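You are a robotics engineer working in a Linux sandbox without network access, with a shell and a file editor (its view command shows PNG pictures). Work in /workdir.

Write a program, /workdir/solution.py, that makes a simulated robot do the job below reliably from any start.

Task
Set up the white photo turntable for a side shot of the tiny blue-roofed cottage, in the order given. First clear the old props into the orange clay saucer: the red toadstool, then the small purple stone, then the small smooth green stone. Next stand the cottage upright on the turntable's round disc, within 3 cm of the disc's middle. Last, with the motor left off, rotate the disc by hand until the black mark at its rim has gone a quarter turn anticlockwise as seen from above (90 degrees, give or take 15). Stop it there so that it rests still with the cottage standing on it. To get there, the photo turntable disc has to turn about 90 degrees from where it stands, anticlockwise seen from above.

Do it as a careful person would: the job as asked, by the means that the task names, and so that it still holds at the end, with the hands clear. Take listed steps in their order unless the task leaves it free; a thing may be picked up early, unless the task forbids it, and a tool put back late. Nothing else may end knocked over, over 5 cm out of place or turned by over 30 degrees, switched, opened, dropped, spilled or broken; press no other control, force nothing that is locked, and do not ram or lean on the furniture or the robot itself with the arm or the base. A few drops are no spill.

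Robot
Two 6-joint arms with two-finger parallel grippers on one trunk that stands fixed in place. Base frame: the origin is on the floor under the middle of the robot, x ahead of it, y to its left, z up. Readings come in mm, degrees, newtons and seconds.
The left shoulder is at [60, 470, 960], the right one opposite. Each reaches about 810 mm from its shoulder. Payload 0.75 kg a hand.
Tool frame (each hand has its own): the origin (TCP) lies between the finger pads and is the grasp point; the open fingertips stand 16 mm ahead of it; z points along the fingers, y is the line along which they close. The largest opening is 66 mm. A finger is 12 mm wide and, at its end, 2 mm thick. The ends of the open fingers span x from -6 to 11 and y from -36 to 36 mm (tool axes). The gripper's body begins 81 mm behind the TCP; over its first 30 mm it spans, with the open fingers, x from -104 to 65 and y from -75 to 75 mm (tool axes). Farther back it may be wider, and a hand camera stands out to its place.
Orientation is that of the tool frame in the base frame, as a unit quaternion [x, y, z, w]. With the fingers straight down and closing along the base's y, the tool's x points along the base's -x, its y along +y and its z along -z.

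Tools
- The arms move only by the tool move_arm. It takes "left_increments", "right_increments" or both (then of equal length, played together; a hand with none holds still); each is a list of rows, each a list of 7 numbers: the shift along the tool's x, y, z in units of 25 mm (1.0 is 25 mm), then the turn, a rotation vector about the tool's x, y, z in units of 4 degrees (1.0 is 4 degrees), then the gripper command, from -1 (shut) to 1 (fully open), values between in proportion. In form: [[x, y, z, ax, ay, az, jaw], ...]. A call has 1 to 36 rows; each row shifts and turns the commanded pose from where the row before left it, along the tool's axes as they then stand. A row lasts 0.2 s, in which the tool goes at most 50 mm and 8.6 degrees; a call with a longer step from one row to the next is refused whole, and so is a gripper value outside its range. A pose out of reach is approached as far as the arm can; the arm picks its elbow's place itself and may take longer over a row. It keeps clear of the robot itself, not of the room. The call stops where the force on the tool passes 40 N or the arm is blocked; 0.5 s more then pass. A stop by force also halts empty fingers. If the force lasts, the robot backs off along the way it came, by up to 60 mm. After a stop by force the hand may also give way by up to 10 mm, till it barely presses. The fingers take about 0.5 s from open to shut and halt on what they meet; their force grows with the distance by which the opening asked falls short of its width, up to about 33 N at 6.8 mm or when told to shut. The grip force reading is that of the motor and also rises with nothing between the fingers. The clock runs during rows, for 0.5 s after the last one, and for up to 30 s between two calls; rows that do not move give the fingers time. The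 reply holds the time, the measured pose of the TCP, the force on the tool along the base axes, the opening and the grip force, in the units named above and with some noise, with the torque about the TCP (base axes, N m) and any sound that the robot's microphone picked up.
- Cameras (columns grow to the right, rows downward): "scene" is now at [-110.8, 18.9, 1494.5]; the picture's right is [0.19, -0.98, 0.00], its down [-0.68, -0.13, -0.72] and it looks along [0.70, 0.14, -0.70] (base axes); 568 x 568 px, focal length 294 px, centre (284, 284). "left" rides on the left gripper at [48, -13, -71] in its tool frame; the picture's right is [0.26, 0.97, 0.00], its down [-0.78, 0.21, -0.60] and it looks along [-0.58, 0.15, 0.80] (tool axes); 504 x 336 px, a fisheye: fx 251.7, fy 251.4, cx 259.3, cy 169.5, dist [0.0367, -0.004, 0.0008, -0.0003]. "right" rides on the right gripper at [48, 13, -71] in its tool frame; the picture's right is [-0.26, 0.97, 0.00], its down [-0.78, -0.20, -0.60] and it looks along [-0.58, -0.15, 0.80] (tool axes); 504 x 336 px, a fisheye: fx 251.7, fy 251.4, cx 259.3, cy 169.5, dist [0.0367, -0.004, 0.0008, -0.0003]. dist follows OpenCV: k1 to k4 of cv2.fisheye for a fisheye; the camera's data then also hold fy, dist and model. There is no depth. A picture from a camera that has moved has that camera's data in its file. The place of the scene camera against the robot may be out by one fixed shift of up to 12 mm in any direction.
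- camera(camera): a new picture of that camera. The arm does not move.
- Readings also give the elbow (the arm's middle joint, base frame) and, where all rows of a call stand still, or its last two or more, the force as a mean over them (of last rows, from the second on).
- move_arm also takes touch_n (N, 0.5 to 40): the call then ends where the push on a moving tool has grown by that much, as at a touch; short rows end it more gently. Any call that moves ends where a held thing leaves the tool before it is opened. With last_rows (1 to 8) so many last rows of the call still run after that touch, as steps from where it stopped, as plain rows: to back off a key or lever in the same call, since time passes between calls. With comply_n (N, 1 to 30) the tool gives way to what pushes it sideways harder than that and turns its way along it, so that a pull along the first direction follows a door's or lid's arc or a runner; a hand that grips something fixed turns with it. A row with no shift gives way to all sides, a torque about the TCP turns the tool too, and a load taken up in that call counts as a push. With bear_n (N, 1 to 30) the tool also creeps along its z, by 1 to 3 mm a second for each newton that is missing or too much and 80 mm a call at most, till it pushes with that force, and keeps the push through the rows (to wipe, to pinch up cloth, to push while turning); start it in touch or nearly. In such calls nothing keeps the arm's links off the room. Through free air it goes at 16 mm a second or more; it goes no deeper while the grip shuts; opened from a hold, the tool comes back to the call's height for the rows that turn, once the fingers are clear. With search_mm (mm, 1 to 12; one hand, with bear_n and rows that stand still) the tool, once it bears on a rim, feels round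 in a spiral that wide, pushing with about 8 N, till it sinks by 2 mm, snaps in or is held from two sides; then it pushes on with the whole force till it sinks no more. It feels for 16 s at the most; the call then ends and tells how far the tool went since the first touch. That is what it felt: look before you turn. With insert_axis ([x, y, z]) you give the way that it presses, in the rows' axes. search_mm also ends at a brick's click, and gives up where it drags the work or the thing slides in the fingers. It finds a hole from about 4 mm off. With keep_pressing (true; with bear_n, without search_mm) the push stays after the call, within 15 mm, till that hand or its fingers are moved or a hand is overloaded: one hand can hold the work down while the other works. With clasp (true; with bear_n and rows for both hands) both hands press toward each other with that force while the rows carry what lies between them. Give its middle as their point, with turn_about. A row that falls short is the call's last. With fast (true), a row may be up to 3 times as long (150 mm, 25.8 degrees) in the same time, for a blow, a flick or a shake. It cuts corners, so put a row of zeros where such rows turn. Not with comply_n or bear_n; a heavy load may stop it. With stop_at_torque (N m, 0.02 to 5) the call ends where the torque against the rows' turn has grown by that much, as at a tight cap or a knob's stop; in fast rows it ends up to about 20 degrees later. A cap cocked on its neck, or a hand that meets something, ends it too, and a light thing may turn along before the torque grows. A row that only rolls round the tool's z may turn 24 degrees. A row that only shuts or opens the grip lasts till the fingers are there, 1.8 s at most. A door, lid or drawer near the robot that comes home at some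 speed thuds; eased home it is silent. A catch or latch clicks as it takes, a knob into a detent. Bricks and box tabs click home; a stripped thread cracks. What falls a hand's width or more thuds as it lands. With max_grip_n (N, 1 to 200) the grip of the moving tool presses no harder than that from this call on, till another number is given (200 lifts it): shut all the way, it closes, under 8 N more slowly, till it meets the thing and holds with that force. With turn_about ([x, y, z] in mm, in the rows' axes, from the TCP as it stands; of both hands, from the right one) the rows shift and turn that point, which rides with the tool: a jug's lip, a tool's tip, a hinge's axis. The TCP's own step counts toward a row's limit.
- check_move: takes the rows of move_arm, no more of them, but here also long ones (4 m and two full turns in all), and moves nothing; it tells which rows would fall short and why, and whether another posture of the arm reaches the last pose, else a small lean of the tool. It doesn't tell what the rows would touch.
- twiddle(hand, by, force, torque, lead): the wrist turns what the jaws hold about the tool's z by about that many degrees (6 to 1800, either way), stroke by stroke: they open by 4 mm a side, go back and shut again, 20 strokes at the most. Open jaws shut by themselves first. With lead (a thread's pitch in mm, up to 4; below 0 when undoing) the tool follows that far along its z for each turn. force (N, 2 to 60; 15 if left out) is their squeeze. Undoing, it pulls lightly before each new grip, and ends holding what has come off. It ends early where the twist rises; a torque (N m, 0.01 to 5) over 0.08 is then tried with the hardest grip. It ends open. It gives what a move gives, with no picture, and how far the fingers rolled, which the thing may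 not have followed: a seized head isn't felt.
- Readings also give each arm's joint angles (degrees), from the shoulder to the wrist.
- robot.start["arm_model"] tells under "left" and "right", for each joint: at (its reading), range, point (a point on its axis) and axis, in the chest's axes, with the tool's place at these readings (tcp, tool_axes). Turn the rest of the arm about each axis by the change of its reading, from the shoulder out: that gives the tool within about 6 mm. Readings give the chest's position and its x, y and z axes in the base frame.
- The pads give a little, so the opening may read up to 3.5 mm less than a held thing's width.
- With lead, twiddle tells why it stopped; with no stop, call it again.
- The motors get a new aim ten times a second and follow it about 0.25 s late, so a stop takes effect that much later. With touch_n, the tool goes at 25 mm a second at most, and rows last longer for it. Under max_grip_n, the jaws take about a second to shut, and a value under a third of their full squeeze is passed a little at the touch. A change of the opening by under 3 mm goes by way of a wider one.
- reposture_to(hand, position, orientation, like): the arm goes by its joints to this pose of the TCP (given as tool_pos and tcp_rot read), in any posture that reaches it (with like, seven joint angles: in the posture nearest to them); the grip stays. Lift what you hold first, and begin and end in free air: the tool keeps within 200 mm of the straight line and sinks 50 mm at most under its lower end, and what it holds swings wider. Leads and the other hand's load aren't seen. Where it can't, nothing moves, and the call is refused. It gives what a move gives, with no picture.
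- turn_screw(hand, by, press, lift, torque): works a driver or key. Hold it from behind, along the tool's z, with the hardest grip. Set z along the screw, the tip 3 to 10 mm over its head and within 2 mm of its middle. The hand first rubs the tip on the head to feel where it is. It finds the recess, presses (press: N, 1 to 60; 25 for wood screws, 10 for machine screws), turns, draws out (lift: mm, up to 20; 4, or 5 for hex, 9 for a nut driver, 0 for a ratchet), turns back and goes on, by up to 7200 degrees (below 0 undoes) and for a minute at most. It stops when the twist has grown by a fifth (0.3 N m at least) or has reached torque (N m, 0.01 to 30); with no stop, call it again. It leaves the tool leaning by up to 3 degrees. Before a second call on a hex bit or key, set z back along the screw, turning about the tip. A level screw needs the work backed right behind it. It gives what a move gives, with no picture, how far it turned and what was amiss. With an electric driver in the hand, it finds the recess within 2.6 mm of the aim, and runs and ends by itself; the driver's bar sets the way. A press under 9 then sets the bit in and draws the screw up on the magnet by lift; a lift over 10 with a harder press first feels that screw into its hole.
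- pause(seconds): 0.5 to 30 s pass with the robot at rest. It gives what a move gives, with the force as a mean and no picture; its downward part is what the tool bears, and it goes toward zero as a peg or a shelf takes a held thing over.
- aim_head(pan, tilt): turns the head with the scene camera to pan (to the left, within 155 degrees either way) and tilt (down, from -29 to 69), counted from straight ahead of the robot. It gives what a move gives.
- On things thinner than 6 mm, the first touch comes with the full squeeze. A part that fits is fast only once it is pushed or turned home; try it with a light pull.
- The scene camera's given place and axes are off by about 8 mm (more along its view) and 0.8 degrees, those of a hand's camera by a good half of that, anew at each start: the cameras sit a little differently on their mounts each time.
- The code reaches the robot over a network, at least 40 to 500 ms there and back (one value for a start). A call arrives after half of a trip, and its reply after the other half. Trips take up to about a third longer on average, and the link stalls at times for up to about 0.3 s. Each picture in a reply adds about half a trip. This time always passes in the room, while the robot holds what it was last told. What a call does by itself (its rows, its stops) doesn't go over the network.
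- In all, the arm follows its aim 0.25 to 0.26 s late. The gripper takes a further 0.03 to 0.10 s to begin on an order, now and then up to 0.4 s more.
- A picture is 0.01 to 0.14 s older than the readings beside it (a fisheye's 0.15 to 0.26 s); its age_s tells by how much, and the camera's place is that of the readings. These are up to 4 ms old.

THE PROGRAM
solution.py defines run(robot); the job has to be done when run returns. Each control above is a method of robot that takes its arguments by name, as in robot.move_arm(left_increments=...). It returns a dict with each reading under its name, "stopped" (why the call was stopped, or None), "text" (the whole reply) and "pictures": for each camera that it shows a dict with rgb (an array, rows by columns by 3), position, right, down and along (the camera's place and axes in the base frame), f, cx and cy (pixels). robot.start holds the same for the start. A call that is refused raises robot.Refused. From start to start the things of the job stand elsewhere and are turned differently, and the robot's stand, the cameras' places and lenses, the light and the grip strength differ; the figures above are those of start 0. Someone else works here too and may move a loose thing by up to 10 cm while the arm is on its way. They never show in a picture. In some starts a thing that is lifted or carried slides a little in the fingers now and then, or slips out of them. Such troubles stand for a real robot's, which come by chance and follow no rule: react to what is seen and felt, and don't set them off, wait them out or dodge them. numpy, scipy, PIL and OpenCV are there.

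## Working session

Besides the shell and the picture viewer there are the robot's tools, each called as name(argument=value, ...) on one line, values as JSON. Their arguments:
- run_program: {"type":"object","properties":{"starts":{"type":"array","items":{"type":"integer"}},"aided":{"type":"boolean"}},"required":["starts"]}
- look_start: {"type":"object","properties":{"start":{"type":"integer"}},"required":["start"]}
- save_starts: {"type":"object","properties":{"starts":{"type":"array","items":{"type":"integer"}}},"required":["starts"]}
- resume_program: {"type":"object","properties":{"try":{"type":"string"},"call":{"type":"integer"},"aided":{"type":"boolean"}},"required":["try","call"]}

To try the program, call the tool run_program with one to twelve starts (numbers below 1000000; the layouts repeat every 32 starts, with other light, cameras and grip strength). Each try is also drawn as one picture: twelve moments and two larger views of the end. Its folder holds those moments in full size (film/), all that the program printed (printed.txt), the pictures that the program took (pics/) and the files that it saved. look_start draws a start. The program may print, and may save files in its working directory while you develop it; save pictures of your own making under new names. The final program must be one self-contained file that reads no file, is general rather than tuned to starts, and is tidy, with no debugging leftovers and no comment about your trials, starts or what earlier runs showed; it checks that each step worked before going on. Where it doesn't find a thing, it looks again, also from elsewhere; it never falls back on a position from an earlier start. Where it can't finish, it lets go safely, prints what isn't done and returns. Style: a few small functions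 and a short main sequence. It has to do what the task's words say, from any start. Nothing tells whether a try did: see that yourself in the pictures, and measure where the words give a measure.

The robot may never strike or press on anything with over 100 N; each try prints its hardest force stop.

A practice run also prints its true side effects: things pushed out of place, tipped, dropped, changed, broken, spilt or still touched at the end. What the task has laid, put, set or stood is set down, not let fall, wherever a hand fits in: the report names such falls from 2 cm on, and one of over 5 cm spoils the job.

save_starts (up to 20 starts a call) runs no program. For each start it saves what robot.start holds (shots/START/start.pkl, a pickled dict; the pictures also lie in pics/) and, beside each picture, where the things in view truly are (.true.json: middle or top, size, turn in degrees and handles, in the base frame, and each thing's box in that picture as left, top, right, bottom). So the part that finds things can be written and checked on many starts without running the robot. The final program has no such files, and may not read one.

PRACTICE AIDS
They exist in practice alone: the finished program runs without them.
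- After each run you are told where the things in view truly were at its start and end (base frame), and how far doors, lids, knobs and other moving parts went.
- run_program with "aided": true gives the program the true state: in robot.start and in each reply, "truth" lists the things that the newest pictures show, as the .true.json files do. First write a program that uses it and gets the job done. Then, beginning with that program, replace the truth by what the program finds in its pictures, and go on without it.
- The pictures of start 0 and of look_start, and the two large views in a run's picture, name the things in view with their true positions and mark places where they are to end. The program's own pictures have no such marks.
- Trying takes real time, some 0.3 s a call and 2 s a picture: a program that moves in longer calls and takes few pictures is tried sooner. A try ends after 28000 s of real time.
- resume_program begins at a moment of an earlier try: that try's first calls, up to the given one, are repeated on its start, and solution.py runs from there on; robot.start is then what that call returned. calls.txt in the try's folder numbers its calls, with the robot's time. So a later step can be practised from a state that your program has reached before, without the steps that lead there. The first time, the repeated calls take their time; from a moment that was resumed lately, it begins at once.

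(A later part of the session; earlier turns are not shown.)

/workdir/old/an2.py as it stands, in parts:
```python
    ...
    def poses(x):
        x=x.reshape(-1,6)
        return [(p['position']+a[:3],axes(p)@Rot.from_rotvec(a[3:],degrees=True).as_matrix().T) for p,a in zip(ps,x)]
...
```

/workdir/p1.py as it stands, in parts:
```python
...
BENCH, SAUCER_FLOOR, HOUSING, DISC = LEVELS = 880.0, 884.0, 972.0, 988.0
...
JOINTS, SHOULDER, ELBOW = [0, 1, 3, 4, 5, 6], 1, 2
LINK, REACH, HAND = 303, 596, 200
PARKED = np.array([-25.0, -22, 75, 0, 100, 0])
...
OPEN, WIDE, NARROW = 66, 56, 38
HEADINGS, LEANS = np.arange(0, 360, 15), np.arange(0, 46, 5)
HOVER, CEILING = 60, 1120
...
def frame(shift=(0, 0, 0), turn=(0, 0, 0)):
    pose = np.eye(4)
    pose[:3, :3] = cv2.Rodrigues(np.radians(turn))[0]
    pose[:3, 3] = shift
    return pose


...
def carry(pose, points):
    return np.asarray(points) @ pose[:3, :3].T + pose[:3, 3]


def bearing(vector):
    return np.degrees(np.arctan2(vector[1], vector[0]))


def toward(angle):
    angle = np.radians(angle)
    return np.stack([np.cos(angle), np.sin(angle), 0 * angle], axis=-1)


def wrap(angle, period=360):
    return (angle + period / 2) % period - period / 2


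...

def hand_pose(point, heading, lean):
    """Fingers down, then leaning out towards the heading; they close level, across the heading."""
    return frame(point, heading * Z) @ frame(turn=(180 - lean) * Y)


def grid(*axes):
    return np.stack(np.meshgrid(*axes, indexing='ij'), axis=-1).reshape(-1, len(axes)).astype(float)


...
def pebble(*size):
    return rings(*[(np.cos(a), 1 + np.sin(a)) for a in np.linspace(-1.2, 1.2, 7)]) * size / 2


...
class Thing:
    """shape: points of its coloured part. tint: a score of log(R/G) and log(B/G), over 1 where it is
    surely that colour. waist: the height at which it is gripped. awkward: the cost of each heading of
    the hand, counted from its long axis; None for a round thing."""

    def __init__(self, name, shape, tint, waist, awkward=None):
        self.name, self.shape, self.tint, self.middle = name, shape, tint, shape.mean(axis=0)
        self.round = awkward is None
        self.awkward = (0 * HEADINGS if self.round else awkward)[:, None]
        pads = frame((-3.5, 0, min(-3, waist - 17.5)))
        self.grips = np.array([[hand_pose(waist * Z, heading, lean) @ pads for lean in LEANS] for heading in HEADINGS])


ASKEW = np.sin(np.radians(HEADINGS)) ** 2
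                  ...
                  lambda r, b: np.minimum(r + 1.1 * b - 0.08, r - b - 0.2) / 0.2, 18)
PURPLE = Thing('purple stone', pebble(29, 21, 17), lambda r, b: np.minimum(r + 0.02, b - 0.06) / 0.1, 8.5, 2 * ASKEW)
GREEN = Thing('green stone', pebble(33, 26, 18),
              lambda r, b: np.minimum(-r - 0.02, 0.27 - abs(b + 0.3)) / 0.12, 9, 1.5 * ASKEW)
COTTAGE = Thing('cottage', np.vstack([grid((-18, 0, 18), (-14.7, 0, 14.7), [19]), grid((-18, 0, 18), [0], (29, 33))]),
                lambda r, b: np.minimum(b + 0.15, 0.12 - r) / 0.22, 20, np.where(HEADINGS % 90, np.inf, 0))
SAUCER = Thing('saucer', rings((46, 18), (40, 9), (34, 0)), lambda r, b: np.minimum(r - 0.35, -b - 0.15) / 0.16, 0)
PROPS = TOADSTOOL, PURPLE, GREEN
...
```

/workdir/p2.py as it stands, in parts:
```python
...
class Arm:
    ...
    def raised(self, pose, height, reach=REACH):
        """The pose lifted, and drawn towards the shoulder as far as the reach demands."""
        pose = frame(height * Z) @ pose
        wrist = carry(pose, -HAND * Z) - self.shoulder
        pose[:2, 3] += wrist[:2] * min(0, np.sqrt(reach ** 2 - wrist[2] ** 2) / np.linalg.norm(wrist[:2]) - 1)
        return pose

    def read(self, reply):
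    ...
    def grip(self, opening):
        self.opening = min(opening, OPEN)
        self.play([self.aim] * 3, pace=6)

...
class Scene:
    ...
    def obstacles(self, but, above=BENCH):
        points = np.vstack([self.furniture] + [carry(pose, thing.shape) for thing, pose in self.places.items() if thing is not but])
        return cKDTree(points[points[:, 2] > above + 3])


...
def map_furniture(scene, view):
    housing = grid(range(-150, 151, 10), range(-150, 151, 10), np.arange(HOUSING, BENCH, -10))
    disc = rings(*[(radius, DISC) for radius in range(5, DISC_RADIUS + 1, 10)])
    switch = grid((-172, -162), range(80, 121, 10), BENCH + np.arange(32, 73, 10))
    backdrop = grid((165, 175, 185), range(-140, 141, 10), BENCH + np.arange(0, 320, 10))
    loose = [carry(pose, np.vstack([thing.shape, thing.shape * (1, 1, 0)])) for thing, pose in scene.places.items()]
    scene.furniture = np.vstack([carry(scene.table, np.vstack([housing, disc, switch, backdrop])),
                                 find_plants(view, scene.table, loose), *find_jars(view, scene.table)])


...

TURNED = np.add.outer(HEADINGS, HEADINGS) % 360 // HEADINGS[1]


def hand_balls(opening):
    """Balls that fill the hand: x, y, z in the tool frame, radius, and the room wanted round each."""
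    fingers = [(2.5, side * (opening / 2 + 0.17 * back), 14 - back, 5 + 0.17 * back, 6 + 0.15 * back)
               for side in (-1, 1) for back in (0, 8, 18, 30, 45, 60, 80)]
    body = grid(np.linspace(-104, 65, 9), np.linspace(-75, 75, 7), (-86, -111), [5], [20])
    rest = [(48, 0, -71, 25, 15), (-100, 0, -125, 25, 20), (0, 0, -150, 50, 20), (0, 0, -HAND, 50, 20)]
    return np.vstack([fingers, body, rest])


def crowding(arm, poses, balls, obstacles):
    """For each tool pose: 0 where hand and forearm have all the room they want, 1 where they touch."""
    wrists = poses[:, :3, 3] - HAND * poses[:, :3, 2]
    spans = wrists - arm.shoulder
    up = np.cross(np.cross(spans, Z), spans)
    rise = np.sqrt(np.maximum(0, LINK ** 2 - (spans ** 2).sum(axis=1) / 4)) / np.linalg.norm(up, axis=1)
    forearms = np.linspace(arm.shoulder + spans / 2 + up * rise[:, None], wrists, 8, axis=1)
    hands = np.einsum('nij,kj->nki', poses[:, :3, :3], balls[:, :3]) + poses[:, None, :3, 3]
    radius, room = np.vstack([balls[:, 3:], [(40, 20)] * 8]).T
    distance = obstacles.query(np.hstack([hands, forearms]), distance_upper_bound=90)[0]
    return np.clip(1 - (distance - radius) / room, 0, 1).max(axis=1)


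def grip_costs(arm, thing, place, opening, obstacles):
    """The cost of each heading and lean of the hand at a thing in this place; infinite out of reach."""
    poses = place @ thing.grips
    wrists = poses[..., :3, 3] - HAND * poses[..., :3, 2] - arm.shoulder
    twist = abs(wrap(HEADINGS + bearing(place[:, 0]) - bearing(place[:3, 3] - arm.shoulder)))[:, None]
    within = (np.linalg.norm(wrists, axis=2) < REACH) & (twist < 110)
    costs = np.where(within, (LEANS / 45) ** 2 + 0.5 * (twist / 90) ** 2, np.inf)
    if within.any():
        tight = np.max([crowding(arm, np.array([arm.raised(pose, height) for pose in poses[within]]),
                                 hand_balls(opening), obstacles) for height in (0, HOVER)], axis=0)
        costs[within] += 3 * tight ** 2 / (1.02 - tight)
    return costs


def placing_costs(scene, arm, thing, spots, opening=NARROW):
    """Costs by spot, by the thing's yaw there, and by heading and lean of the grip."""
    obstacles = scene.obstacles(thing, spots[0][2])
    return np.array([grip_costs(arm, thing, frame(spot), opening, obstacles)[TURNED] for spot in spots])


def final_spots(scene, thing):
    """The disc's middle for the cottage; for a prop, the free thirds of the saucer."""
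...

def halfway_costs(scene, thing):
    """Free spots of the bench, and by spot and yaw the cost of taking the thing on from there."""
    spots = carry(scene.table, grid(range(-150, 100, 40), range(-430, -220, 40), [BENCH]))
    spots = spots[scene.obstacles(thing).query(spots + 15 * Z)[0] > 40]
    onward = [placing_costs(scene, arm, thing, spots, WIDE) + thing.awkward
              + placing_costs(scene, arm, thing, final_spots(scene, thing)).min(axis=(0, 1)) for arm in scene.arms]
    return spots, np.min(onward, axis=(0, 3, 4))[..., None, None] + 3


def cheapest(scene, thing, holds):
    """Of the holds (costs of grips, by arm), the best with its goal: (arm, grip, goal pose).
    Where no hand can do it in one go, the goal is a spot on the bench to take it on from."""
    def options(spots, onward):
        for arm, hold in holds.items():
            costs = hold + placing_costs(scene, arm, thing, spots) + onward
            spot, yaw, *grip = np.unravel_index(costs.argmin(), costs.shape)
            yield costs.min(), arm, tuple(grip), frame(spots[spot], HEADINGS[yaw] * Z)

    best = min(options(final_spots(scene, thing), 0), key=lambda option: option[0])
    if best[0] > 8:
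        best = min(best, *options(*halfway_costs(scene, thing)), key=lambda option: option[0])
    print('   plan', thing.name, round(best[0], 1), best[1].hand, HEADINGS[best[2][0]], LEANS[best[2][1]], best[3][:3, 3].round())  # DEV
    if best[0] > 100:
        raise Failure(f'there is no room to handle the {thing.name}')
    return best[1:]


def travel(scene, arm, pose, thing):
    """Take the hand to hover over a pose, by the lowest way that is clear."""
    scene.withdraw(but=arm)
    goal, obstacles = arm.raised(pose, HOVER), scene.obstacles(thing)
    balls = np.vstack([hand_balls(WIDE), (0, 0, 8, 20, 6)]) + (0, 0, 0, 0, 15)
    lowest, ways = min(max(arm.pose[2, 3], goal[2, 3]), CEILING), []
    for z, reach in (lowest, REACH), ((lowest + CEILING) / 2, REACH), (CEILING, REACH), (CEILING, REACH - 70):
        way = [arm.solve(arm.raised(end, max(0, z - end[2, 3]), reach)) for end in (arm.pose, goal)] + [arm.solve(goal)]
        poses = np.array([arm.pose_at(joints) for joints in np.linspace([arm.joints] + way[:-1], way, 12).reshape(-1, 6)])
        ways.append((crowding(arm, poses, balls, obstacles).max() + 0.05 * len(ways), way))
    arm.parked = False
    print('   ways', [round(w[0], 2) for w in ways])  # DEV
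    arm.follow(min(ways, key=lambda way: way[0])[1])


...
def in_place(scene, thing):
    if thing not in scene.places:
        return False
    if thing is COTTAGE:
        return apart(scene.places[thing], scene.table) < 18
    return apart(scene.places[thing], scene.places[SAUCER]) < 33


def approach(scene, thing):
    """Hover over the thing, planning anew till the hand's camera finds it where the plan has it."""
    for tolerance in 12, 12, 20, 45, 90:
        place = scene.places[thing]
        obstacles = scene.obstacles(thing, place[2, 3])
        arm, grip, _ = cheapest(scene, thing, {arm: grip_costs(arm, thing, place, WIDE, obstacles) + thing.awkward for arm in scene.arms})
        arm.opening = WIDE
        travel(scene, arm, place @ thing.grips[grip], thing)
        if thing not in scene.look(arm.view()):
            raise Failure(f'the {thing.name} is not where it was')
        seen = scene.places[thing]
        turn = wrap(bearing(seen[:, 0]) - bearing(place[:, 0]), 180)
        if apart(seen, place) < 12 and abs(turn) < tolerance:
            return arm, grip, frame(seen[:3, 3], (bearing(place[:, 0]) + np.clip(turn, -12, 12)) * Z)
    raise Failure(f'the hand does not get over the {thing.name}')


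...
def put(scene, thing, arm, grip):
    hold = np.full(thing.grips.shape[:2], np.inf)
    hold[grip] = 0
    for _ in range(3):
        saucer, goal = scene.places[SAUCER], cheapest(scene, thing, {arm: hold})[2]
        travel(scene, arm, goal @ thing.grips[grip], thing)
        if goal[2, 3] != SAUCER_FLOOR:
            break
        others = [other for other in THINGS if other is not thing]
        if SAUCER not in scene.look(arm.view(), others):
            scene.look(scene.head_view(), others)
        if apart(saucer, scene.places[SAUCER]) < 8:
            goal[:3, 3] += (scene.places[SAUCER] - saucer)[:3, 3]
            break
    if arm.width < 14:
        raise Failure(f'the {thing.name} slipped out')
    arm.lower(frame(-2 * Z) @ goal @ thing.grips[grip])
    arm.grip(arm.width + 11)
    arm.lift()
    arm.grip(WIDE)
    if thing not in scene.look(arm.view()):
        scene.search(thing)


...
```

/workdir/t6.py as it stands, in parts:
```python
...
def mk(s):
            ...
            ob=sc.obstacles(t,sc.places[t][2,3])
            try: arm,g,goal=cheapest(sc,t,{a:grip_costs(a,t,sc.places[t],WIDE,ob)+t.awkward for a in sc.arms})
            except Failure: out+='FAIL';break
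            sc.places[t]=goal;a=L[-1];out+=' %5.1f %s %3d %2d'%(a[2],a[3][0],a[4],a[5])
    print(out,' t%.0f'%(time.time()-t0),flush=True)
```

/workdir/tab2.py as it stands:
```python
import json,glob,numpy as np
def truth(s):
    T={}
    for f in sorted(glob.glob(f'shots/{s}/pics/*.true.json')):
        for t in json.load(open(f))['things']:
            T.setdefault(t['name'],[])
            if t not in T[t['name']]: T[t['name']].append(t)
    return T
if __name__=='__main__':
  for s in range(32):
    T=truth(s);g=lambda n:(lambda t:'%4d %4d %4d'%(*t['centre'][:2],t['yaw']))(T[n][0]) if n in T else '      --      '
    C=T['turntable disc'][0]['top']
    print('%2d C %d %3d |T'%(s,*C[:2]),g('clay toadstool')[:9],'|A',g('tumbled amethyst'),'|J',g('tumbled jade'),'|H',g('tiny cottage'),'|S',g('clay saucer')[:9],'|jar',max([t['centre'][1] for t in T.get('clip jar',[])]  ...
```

View /workdir/v/a.png

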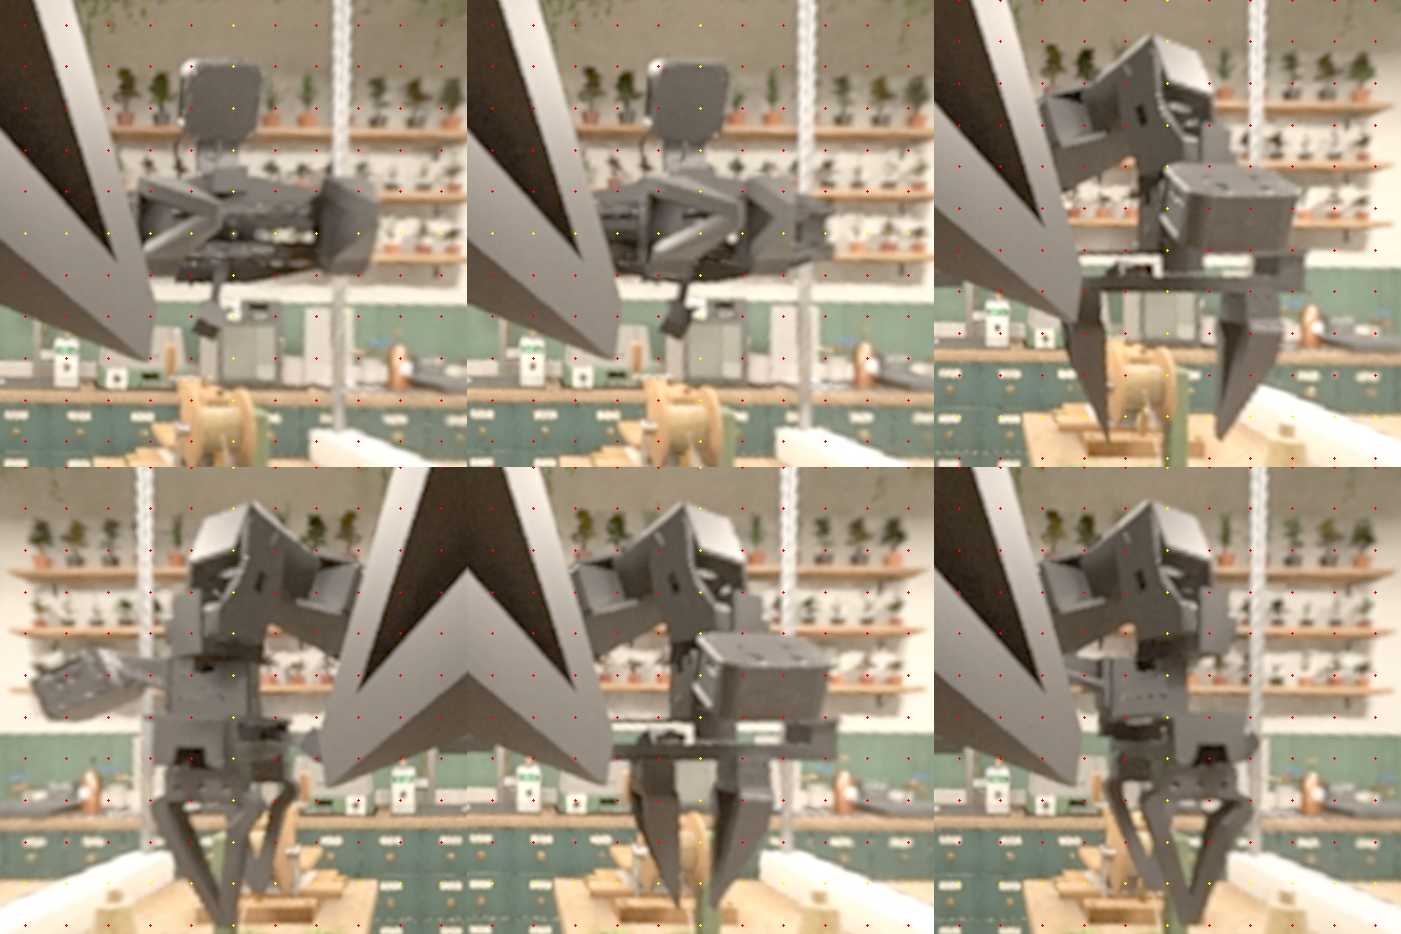

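```bash
cd /workdir && python - <<'E'
s=open('p1.py').read()
s=s.replace("np.arange(0, 46, 5)","np.arange(0, 51, 5)")
s=s.replace('''the hand, counted from its long axis; None for a round thing."""

    def __init__(self, name, shape, tint, waist, awkward=None):''','''the hand, counted from its long axis; None for a round thing. rocks: it may be set down tilted."""

    def __init__(self, name, shape, tint, waist, awkward=None, rocks=False):''')
s=s.replace('''        pads = frame''','''        tilt = np.subtract.outer(LEANS, LEANS)
        self.tilting = np.where(abs(tilt) <= 30 * rocks, (tilt / 25) ** 2, np.inf)
        pads = frame''')
s=s.replace("pebble(29, 21, 17), lambda r, b: np.minimum(r + 0.02, b - 0.06) / 0.1, 8.5, 2 * ASKEW)","pebble(29, 21, 17),\n               lambda r, b: np.minimum(r + 0.02, b - 0.06) / 0.1, 8.5, 2 * ASKEW, rocks=True)").replace("1.5 * ASKEW)","1.5 * ASKEW, rocks=True)")
open('p1.py','w').write(s)
s=open('p2.py').read()
a=s.index('    fingers = [(2.5');b=s.index('def crowding')
s=s[:a]+'''    fingers = [(4 - 0.05 * back + edge * (1 + 0.14 * back), side * (opening / 2 + 1 + 0.18 * back), 14 - back,
                4 + 0.17 * back, 6 + 0.1 * back) for side, edge, back in grid((-1, 1), (-1, 1), (0, 8, 18, 30, 45, 60, 78))]
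    rail = grid((-27, 0, 24), np.linspace(-72, 72, 7), [-87], [8], [18])
    bracket = grid((-55, -80, -103), (-20, 20), (-104, -128), [10], [18])
    return np.vstack([fingers, rail, bracket, grid([55], (-15, 15), [-80], [12], [12]), grid([0], [0], (-140, -HAND), [45], [20])])


'''+s[b:]
a=s.index('def halfway_costs');b=s.index("    best = min(options(final")
s=s[:a]+'''def halfway_costs(scene, thing, spots):
    """The free ones of these spots, and by spot and yaw the cost of taking the thing on from there."""
    spots = spots[scene.obstacles(thing, spots[0][2]).query(spots + 15 * Z)[0] > 32]
    onward = []
    for arm in scene.arms:
        finish = placing_costs(scene, arm, thing, final_spots(scene, thing)).min(axis=(0, 1, 2))
        onward.append(placing_costs(scene, arm, thing, spots, WIDE) + thing.awkward + (thing.tilting + finish).min(axis=1))
    return spots, np.min(onward, axis=(0, 3, 4))[..., None, None] + 4


def cheapest(scene, thing, holds):
    """Of the holds (costs of grips, by arm), the best with its goal: (arm, grip, tool pose, level of the goal).
    Where no hand can do it in one go, the goal is a spot halfway to take it on from."""
    def options(spots, onward):
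        for arm, hold in holds.items():
            tilted = hold[..., None] + thing.tilting
            costs = tilted.min(axis=1) + placing_costs(scene, arm, thing, spots) + onward
            spot, yaw, heading, lean = np.unravel_index(costs.argmin(), costs.shape)
            goal = frame(spots[spot], HEADINGS[yaw] * Z)
            yield costs.min(), arm, (heading, tilted[heading, :, lean].argmin()), goal @ thing.grips[heading, lean], goal

'''+s[b:]
s=s.replace('''    if best[0] > 8:
        best = min(best, *options(*halfway_costs(scene, thing)), key=lambda option: option[0])
    print('   plan', thing.name, round(best[0], 1), best[1].hand, HEADINGS[best[2][0]], LEANS[best[2][1]], best[3][:3, 3].round())  # DEV''','''    for spots in HALFWAY:
        if best[0] > 8:
            best = min(best, *options(*halfway_costs(scene, thing, carry(scene.table, spots))), key=lambda option: option[0])
    print('   plan', thing.name, round(best[0], 1), best[1].hand, HEADINGS[best[2][0]], LEANS[best[2][1]], round(np.degrees(np.arccos(-best[3][2, 2]))), best[4][:3, 3].round())  # DEV''')
s=s.replace('''// HEADINGS[1]
''','''// HEADINGS[1]
HALFWAY = grid(range(-160, 100, 35), range(-390, -210, 35), [BENCH]), 90 * toward(np.arange(150, 300, 20)) + DISC * Z
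''')
s=s.replace("arm, grip, _ = cheapest","arm, grip, *_ = cheapest")
s=s.replace('''        saucer, goal = scene.places[SAUCER], cheapest(scene, thing, {arm: hold})[2]
        travel(scene, arm, goal @ thing.grips[grip], thing)''','''        saucer, (*_, pose, goal) = scene.places[SAUCER], cheapest(scene, thing, {arm: hold})
        travel(scene, arm, pose, thing)''').replace("goal[:3, 3] += (scene","pose[:3, 3] += (scene").replace("frame(-2 * Z) @ goal @ thing.grips[grip]","frame(-2 * Z) @ pose")
open('p2.py','w').write(s)
s=open('t6.py').read().replace("arm,g,goal=","arm,g,_,goal=").replace("%3d %2d'%(a[2],a[3][0],a[4],a[5])","%3d %2d/%2d'%(a[2],a[3][0],a[4],a[5],a[6])");open('t6.py','w').write(s)
E
(OMP_NUM_THREADS=1 python t6.py 0 > o0.txt 2>&1 & OMP_NUM_THREADS=1 python t6.py 1 > o1.txt 2>&1; wait); sort -n o0.txt o1.txt
```

```text
 0 |    0.0 l 315  0/ 0 |    1.2 l   0 10/10 |    0.2 r 180  0/ 0 |    1.4 l   0 35/35  t1
 1 |    0.0 l 330  0/ 0 |    0.8 l 345  5/ 5 |    1.2 l 165  5/ 0 |    0.9 l  90 30/30  t1
 2 |    0.6 l 330 25/25 |    4.4 l   0 15/10   0.1 r 180  0/ 0 |    1.6 r 345 25/ 5 |    4.1 r 180  0/ 0   0.1 l  90 10/10  t6
 3 |    1.5 l 315 30/30 |    5.4 r  75 50/20 |    0.4 r 345  0/ 0 |    2.0 r   0 45/45  t1
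 4 |    0.2 l 345 15/15 |    2.6 l   0 25/30 | FAIL | FAIL  t8
 5 |    0.0 l 315  0/ 0 |    0.5 l 180  0/ 0 |   77.6 r 120 50/40   0.3 r 180  0/ 0 |    4.3 r 180  0/ 0   0.2 l  90 15/15  t11
 6 |    0.0 l 345  5/ 5 |    0.7 l   0 10/10 |    0.4 r   0 10/15 |    0.6 l  90 25/25  t1
 7 |    0.1 l 300  0/ 0 |    0.4 l 180  0/ 0 |    0.9 r 165  5/10 |    0.5 l 180 20/20  t1
 8 |    0.1 l 345 10/10 |    0.9 l 345 15/10 |    2.4 l 180 40/15 |    0.9 l 270 30/30  t1
 9 |    0.3 l 300 15/15 |    0.5 l 180  0/ 0 |    0.7 r 165  0/ 0 |    1.7 l 270 40/40  t1
10 |    0.6 l 315 25/25 |    4.2 l   0  5/ 5   0.1 r 180  0/ 0 |    0.3 r   0  0/ 0 |    0.0 l  90  0/ 0  t4
11 |    0.2 l 300 10/10 |    0.5 l   0  5/ 5 |    2.4 r 195 15/20 |    2.5 l 180 50/50  t1
12 |    0.1 l 330 10/10 |    2.4 l 180 20/25 |    0.9 r  15 25/15 | FAIL  t7
13 |    2.7 r  45 50/50 |    3.4 r 315 40/15 |    1.4 r 345  5/ 5 |    2.2 r   0 45/45  t1
14 |    0.1 l 330 10/10 |    2.2 l   0 15/20 |    4.1 r   0 45/15 |    4.5 l  90 25/25  t1
15 |    0.0 l 345  0/ 0 |    0.2 l 180  0/ 0 |    1.4 l   0 25/ 5 |   11.1 l   0 30/30  t5
16 |    0.8 l 330 25/25 |    7.1 l   0 10/10 |    0.4 r   0 10/10 |    5.0 r 180  5/ 5   0.9 l  90 30/30  t5
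17 |    0.0 l 330  0/ 0 |    0.9 l   0  0/ 0 |    3.4 l 120 30/10 |    1.7 l  90 40/40  t1
18 |    0.2 l 315 15/15 |    3.5 l   0 10/10 |    1.1 r 345 15/10 |    4.3 r 270 10/10   0.0 l 180  0/ 0  t6
19 |    0.5 l 345 20/20 |    0.7 l   0 10/10 |    6.0 r  15 40/25 | FAIL  t4
20 |    0.6 l 330 25/25 |    4.6 l 180  5/ 5   0.4 r   0 15/10 |    1.5 r 315 15/10 |    6.1 r 180 45/45   0.1 l  90 10/10  t3
21 |    0.9 l 315 30/30 |    4.4 l 195  0/ 0   0.1 r   0  0/ 0 |    0.2 r 180  0/ 0 |    1.4 l 180 35/35  t5
22 |    0.2 l 345 15/15 |    2.5 l   0 20/25 |    2.2 r 285  0/ 0 |    1.2 l  90 35/35  t1
23 |    0.4 l 345 15/15 |    2.6 l   0 20/25 |    0.4 r 180 10/15 |    7.1 r   0 50/50   0.5 l 270 20/20  t2
24 |    0.3 l 330 15/15 |    1.7 l 180  0/ 0 |    1.6 r   0  0/10 |    6.0 r   0 35/35   0.6 l 270 25/25  t3
25 |    0.4 l 315 20/20 |    6.1 l   0 25/35 |    0.3 r   0  0/ 0 |    0.8 l 180  0/ 0  t1
26 |    0.0 l 315  0/ 0 |    0.3 l 180  5/ 5 |    0.3 r 180  0/ 0 |    1.1 l 270 30/30  t1
27 |    1.8 l 345 40/40 |    4.3 l   0  5/ 5   0.1 r 180  0/ 0 |    1.9 r  45 25/ 5 |    0.3 l   0 15/15  t2
28 |    0.7 l 330 20/20 |    0.4 l 180  0/ 0 |    2.2 r 330 25/15 |    1.2 l 270 35/35  t1
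29 |    0.8 l 315 20/20 |    2.2 l 180 10/15 |    0.4 r   0 10/ 5 |    5.1 r 180 10/10   0.9 l  90 30/30  t5
30 |    0.6 l 315 25/25 |    4.2 l   0  0/ 0   0.1 r 180  0/ 0 |    0.3 r 180  0/ 0 |    0.9 l 270 30/30  t4
31 |    2.5 l 330 45/45 |   17.3 l 165 35/45 |    0.6 r 165  5/ 5 | FAIL  t6
```

```bash
cd /workdir && cat > t7.py <<'E'
from t6 import *
np.set_printoptions(precision=0,suppress=True)
def why(sc,t,place,op,top=3):
    ob=sc.obstacles(t,place[2,3]);B=hand_balls(op);R=[]
    for a in sc.arms:
        c=grip_costs(a,t,place,op,ob)+t.awkward
        for h,l in zip(*np.where(np.isfinite(c))):
            w=[]
            for z in (0,HOVER):
                P=a.raised(place@t.grips[h,l],z);d,i=ob.query(carry(P,B[:,:3]));k=((d-B[:,3])/B[:,4]).argmin();w.append(((d[k]-B[k,3])/B[k,4],z,B[k,:3],ob.data[i[k]]-sc.table[:3,3],d[k]-B[k,3]))
            w=min(w,key=lambda a:a[0]);R.append((round(c[h,l],1),a.hand,HEADINGS[h],LEANS[l],*w[1:4],round(w[4],1)))
    for r in sorted(R,key=lambda r:r[0])[:top]: print('    ',*r)
if __name__=='__main__':
  for s,t in ((4,GREEN),(4,COTTAGE),(5,GREEN),(12,COTTAGE),(15,COTTAGE),(19,COTTAGE),(31,COTTAGE)):
    sc=mk(s);print(s,t.name,sc.places[t][:3,3]-sc.table[:3,3]);why(sc,t,sc.places[t],WIDE)
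E
python t7.py
```

```text
4 green stone [ -72. -398.  880.]
     1.3 left 30 40 0 [ 55.  15. -80.] [ -66. -301.  898.] 15.8
     1.4 left 45 35 0 [-103.  -20. -104.] [ -77. -459. 1040.] 25.0
     1.6 left 45 40 0 [ 10.  40. -46.] [ -43. -341.  898.] 15.3
4 cottage [  -7. -211.  880.]
     150.0 left 0 10 0 [ 55.  15. -80.] [ -50. -150.  972.] -3.8
     150.1 left 0 15 0 [ 55.  15. -80.] [ -50. -150.  962.] -5.6
     150.2 left 0 20 0 [ 55.  15. -80.] [ -60. -150.  962.] -7.8
5 green stone [   3. -481.  880.]
     72.3 right 120 50 0 [-27. -72. -87.] [ -77. -515.  970.] 0.4
     150.0 right 180 0 0 [ 55. -15. -80.] [ -32. -519.  980.] -5.8
     150.0 right 180 5 60 [ 55. -15. -80.] [ -43. -515. 1030.] -6.3
12 cottage [ 145. -236.  880.]
     150.3 left 90 25 0 [ 24.  72. -87.] [ 120. -150.  972.] -4.1
     150.5 left 90 30 0 [ 24.  72. -87.] [ 120. -140.  972.] -0.9
     150.6 left 90 35 0 [ 24.  72. -87.] [ 110. -140.  962.] -5.0
15 cottage [  40. -232.  880.]
     10.6 left 0 30 0 [ 24.  72. -87.] [ -20. -150.  972.] 3.2
     11.4 left 0 40 0 [  0.  72. -87.] [ -20. -150.  972.] 3.1
     13.8 left 0 25 0 [ 24.  72. -87.] [ -20. -150.  972.] 2.6
19 cottage [  25. -268.  880.]
31 cottage [  42. -383.  880.]
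     0.2 right 180 20 0 [ -3. -34. -16.] [  50. -440.  905.] 18.3
     0.3 right 180 25 0 [ -3. -34. -16.] [  50. -440.  905.] 18.6
     0.5 right 180 30 0 [ -3. -34. -16.] [  50. -440.  905.] 18.8
```

```bash
cd /workdir && python - <<'E'
s=open('p1.py').read()
s=s.replace("HEADINGS, LEANS = np.arange(0, 360, 15), np.arange(0, 51, 5)","HEADINGS = np.arange(0, 360, 15)\nLEANS = np.array([(out, side) for side in (0, -15, 15) for out in (-20, -10, 0, 10, 20, 25, 30, 35, 40, 45, 50)])")
s=s.replace("303, 596, 200","303, 600, 200")
s=s.replace('''def hand_pose(point, heading, lean):
    """Fingers down, then leaning out towards the heading; they close level, across the heading."""
    return frame(point, heading * Z) @ frame(turn=(180 - lean) * Y)''','''def hand_pose(point, heading, lean, side=0):
    """Fingers down, then leaning out towards the heading and to its side. They close across the heading."""
    return frame(point, heading * Z) @ frame(turn=side * X) @ frame(turn=(180 - lean) * Y)''')
s=s.replace("rocks: it may be set down tilted.","rocks: the tilt from which it rights itself.").replace("rocks=False","rocks=0").replace("rocks=True","rocks=30")
s=s.replace('''        self.awkward = (0 * HEADINGS if self.round else awkward)[:, None]
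        tilt = np.subtract.outer(LEANS, LEANS)
        self.tilting = np.where(abs(tilt) <= 30 * rocks, (tilt / 25) ** 2, np.inf)
        pads = frame((-3.5, 0, min(-3, waist - 17.5)))''','''        too_low = (LEANS[:, 1] != 0) & (waist < 20)
        self.awkward = np.add.outer(0 * HEADINGS if self.round else awkward, np.where(too_low, np.inf, 0))
        tilt = np.linalg.norm(LEANS[:, None] - LEANS, axis=2)
        self.tilting = np.where((tilt <= rocks) & ~too_low, 1.5 * (tilt / (rocks + 1)) ** 2, np.inf)
        pads = frame((-3.5, 0, min(-4, waist - 17.5)))''').replace("heading, lean) @ pads","heading, *lean) @ pads")
s=s.replace("20, np.where(HEADINGS % 90, np.inf, 0))","21, np.where(HEADINGS % 90, np.inf, 0), rocks=15)")
open('p1.py','w').write(s)
s=open('p2.py').read()
s=s.replace("def hand_balls(opening):","def hand_balls(arm, opening):").replace("hand_balls(opening), obst","hand_balls(arm, opening), obst").replace("hand_balls(WIDE)","hand_balls(arm, WIDE)")
s=s.replace("grid([55], (-15, 15), [-80], [12], [12])","(*1.13 * arm.mount[:3, 3], 13, 15)")
s=s.replace("(LEANS / 45) ** 2 +","((LEANS / (45, 15)) ** 2).sum(axis=1) +")
s=s.replace('''    return np.clip(1 - (distance - radius) / room, 0, 1).max(axis=1)''','''    overbent = np.einsum('ni,ni->n', wrists - forearms[:, 0], poses[:, :3, 2]) < -0.5 * LINK
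    return np.maximum(np.clip(1 - (distance - radius) / room, 0, 1).max(axis=1), overbent)''').replace("1 where they touch.","1 where they touch or the wrist can't bend so far.")
s=s.replace('''np.arange(HOUSING, BENCH, -10))
''','''np.arange(HOUSING, BENCH, -10))
    housing = housing[np.linalg.norm(np.maximum(0, abs(housing) - (135, 135, HOUSING - 15)), axis=1) < 17]
''')
s=s.replace("LEANS[best[2][1]], round","LEANS[best[2][1]].tolist(), round")
open('p2.py','w').write(s)
s=open('t6.py').read().replace("%3d %2d/%2d'%(a[2],a[3][0],a[4],a[5],a[6])","%3d %2d%s/%2d'%(a[2],a[3][0],a[4],a[5][0],' +-'[np.sign(a[5][1])],a[6])");open('t6.py','w').write(s)
s=open('t7.py').read().replace(";B=hand_balls(op)","").replace("        c=grip","        B=hand_balls(a,op);c=grip");open('t7.py','w').write(s)
E
(OMP_NUM_THREADS=1 python t6.py 0 > o0.txt 2>&1 & OMP_NUM_THREADS=1 python t6.py 1 > o1.txt 2>&1; wait); sort -n o0.txt o1.txt
```

```text
 0 |    0.0 l 315  0 / 0 |    0.8 l   0 10 /10 |    0.2 r 180  0 / 0 |    1.3 l   0 35 /30  t3
 1 |    0.0 l 330  0 / 0 |    0.7 l 345  0 / 0 |    0.6 l 165 10 / 0 |    0.9 l  90 30 /30  t3
 2 |    0.6 l 330 25 /25 |    4.6 l   0 20 /20   0.1 r 180  0 / 0 |    1.2 r 150 -10 /10 |    4.5 l  90 50-/47  t7
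 3 |    1.2 l 315 30 /30 |    5.0 r  60 50 /20 |    0.4 r 345  0 / 0 |    1.9 r   0 40 /45  t3
 4 |    0.4 l 345 20 /20 |    1.8 l   0 20 /25 | FAIL |    2.1 l   0 10+/18  t11
 5 |    0.0 l 315  0 / 0 |    0.5 l 180  0 / 0 |    0.5 r 180 -10 / 0 |    4.2 r 180  0 / 0   0.1 l  90 10 /10  t16
 6 |    0.1 l 315  0 / 0 |    0.7 l   0 10 /10 |    1.0 r   0 20 /20 |    0.6 l  90 25 /25  t2
 7 |    0.1 l 300  0 / 0 |    0.4 l 180  0 / 0 |    0.9 r 165 10 /10 |    0.5 l 180 20 /20  t3
 8 |    0.1 l 345 10 /10 |    1.0 l   0 20 /10 |    2.5 l 180 40 /20 |    0.9 l 270 30 /30  t2
 9 |    0.4 l 315 20 /20 |    0.5 l 180  0 / 0 |    0.7 r 165  0 / 0 |    1.3 l 270 35 /30  t3
10 |    0.4 l 315 20 /20 |    6.1 l   0 25 /35 |    0.3 r   0  0 / 0 |    0.0 l  90  0 / 0  t3
11 |    0.2 l 300 10 /10 |    0.5 l   0  0 / 0 |    2.4 r 195 20 /20 |    2.0 l 180 45 /40  t3
12 |    0.1 l 330 10 /10 |    2.4 l 180 20 /25 |    0.9 r  30 20 /10 |    2.8 l  90 25+/29  t4
13 |    2.1 r  45 45 /45 |    3.6 r 315 40 /10 |    1.0 r 345  0 / 0 |    1.7 r   0 35 /40  t2
14 |    0.1 l 330 10 /10 |    2.2 l   0 20 /20 |    4.2 r   0 45 /20 |    1.4 l  90 25 /25  t2
15 |    0.0 l 345  0 / 0 |    0.2 l 180  0 / 0 |    1.3 l 345 20 / 0 |    2.4 l   0 25 /25  t3
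16 |    0.4 l 330 20 /20 |    2.7 l   0 20 /25 |    0.5 r   0 10 /10 |    4.9 r 180 10 /10   0.7 l   0 25 /25  t14
17 |    0.0 l 330  0 / 0 |    0.4 l   0  0 / 0 |    3.4 l 120 30 /10 |    1.3 l  90 35 /30  t3
18 |    0.3 l 315 10 /10 |    2.1 l   0 20 /20 |    1.3 r 345 10 /10 |    4.2 r 270 10 /10   0.0 l 180  0 / 0  t17
19 |    0.5 l 345 20 /20 |    0.4 l   0  0 / 0 |    6.0 r  15 40 /25 |    4.5 l   0 45-/42  t2
20 |    0.5 l 330 20 /20 |    4.6 l 180  0 / 0   0.2 r   0 10 /10 |    1.7 r 315 20 /10 |    5.7 r 180 40 /35   0.1 l  90 10 /10  t9
21 |    0.6 l 315 25 /25 |    4.4 l 195  0 / 0   0.1 r   0  0 / 0 |    0.2 r 180  0 / 0 |    1.4 l 180 35 /30  t12
22 |    0.1 l 345 10 /10 |    2.5 l   0 20 /25 |    2.1 r 285 -10 /10 |    1.2 l  90 35 /30  t3
23 |    0.1 l 345 10 /10 |    2.6 l   0 20 /25 |    1.0 r 180 10 /20 |    6.9 r   0 50 /45   0.4 l 270 20 /20  t6
24 |    0.1 l 330 10 /10 |    0.7 l 180 10 /10 |    0.7 r   0  0 /10 |    4.0 l   0 45-/42  t2
25 |    0.4 l 315 20 /20 |    6.1 l   0 25 /35 |    0.3 r   0  0 / 0 |    0.0 l 180  0 / 0  t3
26 |    0.0 l 315  0 / 0 |    0.3 l 180  0 / 0 |    0.1 r 180  0 / 0 |    1.1 l 270 30 /30  t4
27 |    1.8 l 345 40 /40 |    4.4 l   0 10 /10   0.1 r 180  0 / 0 |    1.6 r  30 25 /10 |    0.5 l   0 20 /20  t6
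28 |    0.4 l 315 20 /20 |    0.4 l 180  0 / 0 |    2.6 r 330 25 /20 |    1.2 l 270 35 /30  t2
29 |    0.4 l 315 10 /10 |    3.5 l 180 20 /20 |    0.5 r   0 10 /10 |    5.1 r 180 10 /10   0.9 l  90 30 /30  t14
30 |    0.6 l 315 25 /25 |    4.2 l   0  0 / 0   0.1 r 180  0 / 0 |    0.3 r 180  0 / 0 |    0.9 l 270 30 /30  t12
31 |    2.1 l 330 45 /45 |   13.3 l 180 40 /50   0.5 r 345  0 / 0 |    0.8 r 165  0 / 0 |    9.3 r 180 20 /20   4.8 l  90 50+/47  t16
```

```bash
cd /workdir && cat > t8.py <<'E'
from t7 import *
for s,last in ((4,GREEN),(19,GREEN),(31,PURPLE),(25,PURPLE)):
    sc=mk(s)
    for t in PROPS:
        if t is last:
            for sp in final_spots(sc,t):
                print(s,'spot',sp-sc.places[SAUCER][:3,3],sp-sc.table[:3,3]);why(sc,TOADSTOOL if 0 else t,frame(sp),NARROW,4)
            break
        ob=sc.obstacles(t,sc.places[t][2,3]);sc.places[t]=cheapest(sc,t,{a:grip_costs(a,t,sc.places[t],WIDE,ob)+t.awkward for a in sc.arms})[3]
        print(sc.places[t][:3,3]-sc.places[SAUCER][:3,3])
E
python t8.py
```

```text
   plan red toadstool 0.4 left 345 [20, 0] 20 [503.  29. 884.]
[-17.  10.   4.]
   plan purple stone 1.8 left 0 [20, 0] 25 [520.  -1. 884.]
[  0. -20.   4.]
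4 spot [18.  8.  4.] [  -2. -293.  884.]
     150.5 left 345 [25  0] 0 [  6. -21.   6.] [ -12. -314.  892.] -2.8
     150.6 left 0 [30  0] 0 [  7. -23.  -4.] [ -13. -318.  899.] -2.2
     150.6 left 330 [20  0] 0 [  6. -21.   6.] [ -15. -311.  896.] -4.0
     150.6 left 345 [30  0] 0 [  6. -21.   6.] [ -12. -314.  892.] -3.0
   plan red toadstool 0.5 left 345 [20, 0] 20 [460.  26. 884.]
[ 10. -17.   4.]
   plan purple stone 0.4 left 0 [0, 0] 0 [430.  43. 884.]
[-20.   0.   4.]
19 spot [10. 17.  4.] [-130. -210.  884.]
     1.9 left 60 [0 0] 0 [-103.   20. -104.] [-84. -93. 988.] 15.0
     2.3 left 60 [10  0] 0 [  8. -25. -16.] [-123. -238.  910.] 6.1
     3.0 left 240 [0 0] 0 [ 55. -14. -80.] [-120. -140.  972.] 7.4
     4.8 left 255 [0 0] 0 [ 55. -14. -80.] [-130. -140.  972.] 5.5
   plan red toadstool 2.1 left 330 [45, 0] 45 [ 467. -100.  884.]
[ 17. -10.   4.]
31 spot [ 0. 20.  4.] [-140. -240.  884.]
     2.2 right 90 [0 0] 0 [  1. -21.   6.] [-113. -230.  889.] 6.0
     2.6 right 90 [10  0] 0 [  8. -25. -16.] [-120. -261.  910.] 6.1
     2.7 right 105 [10  0] 0 [  1. -21.   6.] [-113. -230.  889.] 4.4
     2.8 right 105 [0 0] 0 [  1. -21.   6.] [-113. -230.  889.] 4.2
31 spot [-17. -10.   4.] [-157. -270.  884.]
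     0.6 right 30 [0 0] 0 [ 6. 21.  6.] [-179. -252.  889.] 5.9
     0.7 right 30 [10  0] 0 [  6. -21.   6.] [-152. -298.  889.] 5.3
     0.9 right 15 [0 0] 0 [  6. -21.   6.] [-152. -298.  889.] 4.1
     1.2 right 15 [-10   0] 0 [  5. -20.  14.] [-160. -295.  889.] 3.4
   plan red toadstool 0.4 left 315 [20, 0] 20 [ 314. -121.  884.]
[-10.  17.   4.]
25 spot [-10. -17.   4.] [-126. -375.  884.]
     1.5 right 60 [0 0] 0 [ 6. 21.  6.] [-155. -366.  889.] 6.1
     1.6 right 60 [10  0] 0 [  6. -21.   6.] [-104. -396.  889.] 5.7
     2.3 right 60 [20  0] 0 [ 7. 23. -4.] [-158. -377.  898.] 4.9
     3.2 right 60 [-10   0] 0 [ -3.  25. -16.] [-134. -346.  910.] 4.3
25 spot [20.  0.  4.] [ -96. -358.  884.]
     0.2 right 0 [0 0] 0 [ 1. 21.  6.] [ -89. -328.  889.] 6.2
     0.3 right 0 [-10   0] 0 [ -0. -23.  -4.] [ -79. -385.  898.] 6.4
     0.7 right 0 [10  0] 0 [  8.  25. -16.] [-117. -337.  910.] 6.0
     1.4 right 345 [10  0] 0 [ 1. 21.  6.] [ -84. -334.  889.] 3.9
```

```bash
cd /workdir && python - <<'E'
s=open('p2.py').read()
a=s.index('def placing_costs');b=s.index('def halfway_costs')
s=s[:a]+'''def placing_costs(scene, arm, thing, spots, opening=None):
    """Costs by spot, by the thing's yaw there, and by heading and lean of the grip."""
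    obstacles, opening = scene.obstacles(thing, spots[0][2]), opening or np.ptp(thing.shape[:, 0])
    return np.array([grip_costs(arm, thing, frame(spot), opening, obstacles)[TURNED] for spot in spots])


def final_spots(scene, thing):
    """The disc's middle for the cottage; for a prop, spots in the saucer a third of a turn from the other props."""
    if thing is COTTAGE:
        return [carry(scene.table, DISC * Z)]
    middle = scene.places[SAUCER][:3, 3] + (SAUCER_FLOOR - BENCH) * Z
    taken = [bearing(scene.places[prop][:3, 3] - middle) for prop in PROPS if prop is not thing and in_place(scene, prop)]
    angles = np.arange(0, 360, 10 if taken else 30)
    if taken:
        unfit = abs(abs(wrap(np.subtract.outer(angles, taken))).min(axis=1) - 120)
        angles = angles[unfit < unfit.min() + 13]
    return middle + 20 * toward(angles)


'''+s[b:]
open('p2.py','w').write(s)
E
(OMP_NUM_THREADS=1 python t6.py 0 > o0.txt 2>&1 & OMP_NUM_THREADS=1 python t6.py 1 > o1.txt 2>&1; wait); sort -n o0.txt o1.txt | grep -E "FAIL| ([5-9]|[0-9][0-9])\.[0-9] "
```

```text
 4 |    0.4 l 345 20 /20 |    0.6 l   0 20 /25 | FAIL |    2.1 l   0 10+/18  t12
20 |    0.4 l 330 20 /20 |    2.0 l 180 25 /35 |    1.2 r 315 20 /10 |    5.7 r 180 40 /35   0.1 l  90 10 /10  t7
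23 |    0.1 l 345 10 /10 |    0.7 l   0 20 /20 |    0.7 r 180 10 /20 |    6.9 r   0 50 /45   0.4 l 270 20 /20  t6
29 |    0.3 l 315 10 /10 |    0.7 l 180 20 /20 |    0.5 r   0 10 /10 |    5.1 r 180 10 /10   0.9 l  90 30 /30  t15
31 |    2.1 l 330 45 /45 |    3.4 l 165 30 /35 |    0.5 r 165  0 / 0 |    9.3 r 180 20 /20   4.8 l  90 50+/47  t11
```

```bash
cd /workdir && sed -i 's/((4,GREEN),(19,GREEN),(31,PURPLE),(25,PURPLE))/((4,GREEN),)/; s/NARROW,4/33,2/' t8.py && python t8.py
```

```text
   plan red toadstool 0.4 left 345 [20, 0] 20 [503.  29. 884.]
[-17.  10.   4.]
   plan purple stone 0.6 left 0 [20, 0] 25 [523.  -1. 884.]
[  3. -20.   4.]
4 spot [19.  7.  4.] [  -1. -294.  884.]
     150.5 left 345 [25  0] 0 [  6. -19.   6.] [ -10. -312.  892.] -3.2
     150.6 left 0 [30  0] 0 [  7. -21.  -4.] [ -11. -316.  899.] -3.1
4 spot [17. 10.  4.] [  -3. -291.  884.]
     150.5 left 345 [25  0] 0 [  6. -19.   6.] [ -12. -310.  892.] -2.5
     150.6 left 0 [30  0] 0 [  7. -21.  -4.] [ -14. -313.  899.] -2.7
4 spot [15. 13.  4.] [  -5. -288.  884.]
     150.4 left 0 [25  0] 0 [  7. -21.  -4.] [ -15. -312.  899.] -1.1
     150.5 left 345 [25  0] 0 [  6. -19.   6.] [ -15. -308.  892.] -1.5
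4 spot [13. 15.  4.] [  -7. -286.  884.]
     150.3 left 345 [20  0] 0 [ 3. 18. 14.] [   0. -266.  889.] -0.8
     150.4 left 0 [25  0] 0 [  7. -21.  -4.] [ -17. -311.  899.] -0.2
```

```bash
cd /workdir && python - <<'E'
s=open('p2.py').read()
s=s.replace('''    angles = np.arange(0, 360, 10 if taken else 30)
''','''    angles = np.arange(0, 360, 10) if taken else np.arange(-30, 31, 15)
''').replace("for a prop, spots in the saucer a third of a turn from the other props.","in the saucer, the far side first, then a third of a turn from the others.")
open('p2.py','w').write(s)
E
(OMP_NUM_THREADS=1 python t6.py 0 > o0.txt 2>&1 & OMP_NUM_THREADS=1 python t6.py 1 > o1.txt 2>&1; wait); sort -n o0.txt o1.txt
```

```text
 0 |    0.1 l 315 10 /10 |    0.1 l   0  0 / 0 |    0.2 r 180  0 / 0 |    1.3 l   0 35 /30  t4
 1 |    0.0 l 330  0 / 0 |    0.5 l 345  0 / 0 |    0.7 l 165 10 /10 |    0.9 l  90 30 /30  t4
 2 |    1.2 l 330 35 /35 |    0.8 l   0 20 /25 |    1.1 r 150 -10 / 0 |    4.5 l  90 50-/47  t3
 3 |    1.6 r  60 40 /40 |    2.1 l   0 25 /30 |    0.3 r 345  0 / 0 |    1.9 r   0 40 /45  t3
 4 |    0.6 l 345 25 /25 |    0.6 l   0 20 /20 |    1.8 r 195  0 /20 |    2.1 l   0 10+/18  t2
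 5 |    0.0 l 315  0 / 0 |    0.3 l 180  0 / 0 |    0.3 r 180 -10 / 0 |    4.2 r 180  0 / 0   0.1 l  90 10 /10  t16
 6 |    0.1 l 345 10 /10 |    0.1 l   0  0 / 0 |    0.6 r   0 20 /20 |    0.6 l  90 25 /25  t3
 7 |    0.1 l 300  0 / 0 |    0.1 l 180  0 / 0 |    0.6 r 165 10 /10 |    0.5 l 180 20 /20  t4
 8 |    0.1 l 345 10 /10 |    0.8 l   0 20 /10 |    2.1 l 180 40 /20 |    0.9 l 270 30 /30  t3
 9 |    0.4 l 315 20 /20 |    0.2 l 180  0 / 0 |    0.5 r 165  0 / 0 |    1.3 l 270 35 /30  t4
10 |    1.2 l 315 35 /35 |    0.6 l   0 20 /20 |    0.2 r   0  0 / 0 |    0.0 l  90  0 / 0  t3
11 |    0.2 l 300 10 /10 |    0.4 l   0  0 / 0 |    0.4 r 195 10 /10 |    2.0 l 180 45 /40  t3
12 |    0.4 l 330 20 /20 |    0.1 l 180 10 /10 |    0.8 r  30 20 /10 |    2.8 l  90 25+/29  t4
13 |    2.0 r  45 45 /45 |    2.8 r 315 40 /25 |    0.9 r 345  0 / 0 |    1.7 r   0 35 /40  t3
14 |    0.4 l 330 20 /20 |    0.5 l   0 10 /10 |    2.5 r   0 45 /25 |    1.4 l  90 25 /25  t3
15 |    0.0 l 345  0 / 0 |    0.0 l 180  0 / 0 |    1.1 l 345 20 /10 |    2.4 l   0 25 /25  t3
16 |    0.6 l 330 20 /20 |    3.0 l   0 20 /25 |    0.4 r   0  0 / 0 |    4.9 r 180 10 /10   0.7 l   0 25 /25  t14
17 |    0.0 l 330  0 / 0 |    0.2 l   0  0 / 0 |    1.4 r 195 10 /20 |    1.3 l  90 35 /30  t4
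18 |    0.6 l 315 20 /20 |    1.0 l   0 10 /10 |    1.4 r 345 10 /10 |    4.2 r 270 10 /10   0.0 l 180  0 / 0  t16
19 |    0.5 l 345 20 /20 |    0.2 l   0  0 / 0 |    2.4 r 165 -10 /20 |    4.5 l   0 45-/42  t2
20 |    1.2 l 330 35 /35 |    1.1 l 180 20 /25 |    1.2 r 315 20 /10 |    5.7 r 180 40 /35   0.1 l  90 10 /10  t7
21 |    1.6 l 315 40 /40 |    1.3 l 180 20 /25 |    0.1 r 180  0 / 0 |    1.4 l 180 35 /30  t3
22 |    0.5 l 345 20 /20 |    0.3 l   0 10 /10 |    2.0 r 285 -10 / 0 |    1.2 l  90 35 /30  t4
23 |    0.4 l 345 20 /20 |    0.8 l   0 10 /10 |    0.6 r 180 10 /20 |    6.9 r   0 50 /45   0.4 l 270 20 /20  t6
24 |    0.1 l 330 10 /10 |    0.5 l 180  0 / 0 |    0.1 r   0  0 / 0 |    4.0 l   0 45-/42  t3
25 |    0.9 l 315 30 /30 |    0.5 l   0 20 /20 |    0.2 r   0  0 / 0 |    0.0 l 180  0 / 0  t3
26 |    0.1 l 315 10 /10 |    0.1 l 180  0 / 0 |    0.2 r 180  0 / 0 |    1.1 l 270 30 /30  t4
27 |    2.5 l 345 50 /50 |    6.6 l   0 25 /35 |    2.0 r  30 25 /20 |    0.5 l   0 20 /20  t3
28 |    0.4 l 315 20 /20 |    0.2 l 180  0 / 0 |    1.1 r 330 25 /20 |    1.2 l 270 35 /30  t3
29 |    1.0 l 315 25 /25 |    3.8 l 180 20 /20 |    0.4 r   0 10 / 0 |    5.1 r 180 10 /10   0.9 l  90 30 /30  t13
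30 |    1.5 l 315 30 /30 |    2.0 l   0 25 /30 |    0.1 r 180  0 / 0 |    0.9 l 270 30 /30  t3
31 |    2.1 l 330 45 /45 |    2.5 l 165 30 /25 |    0.5 r 165  0 / 0 |    9.3 r 180 20 /20   4.8 l  90 50+/47  t10
```

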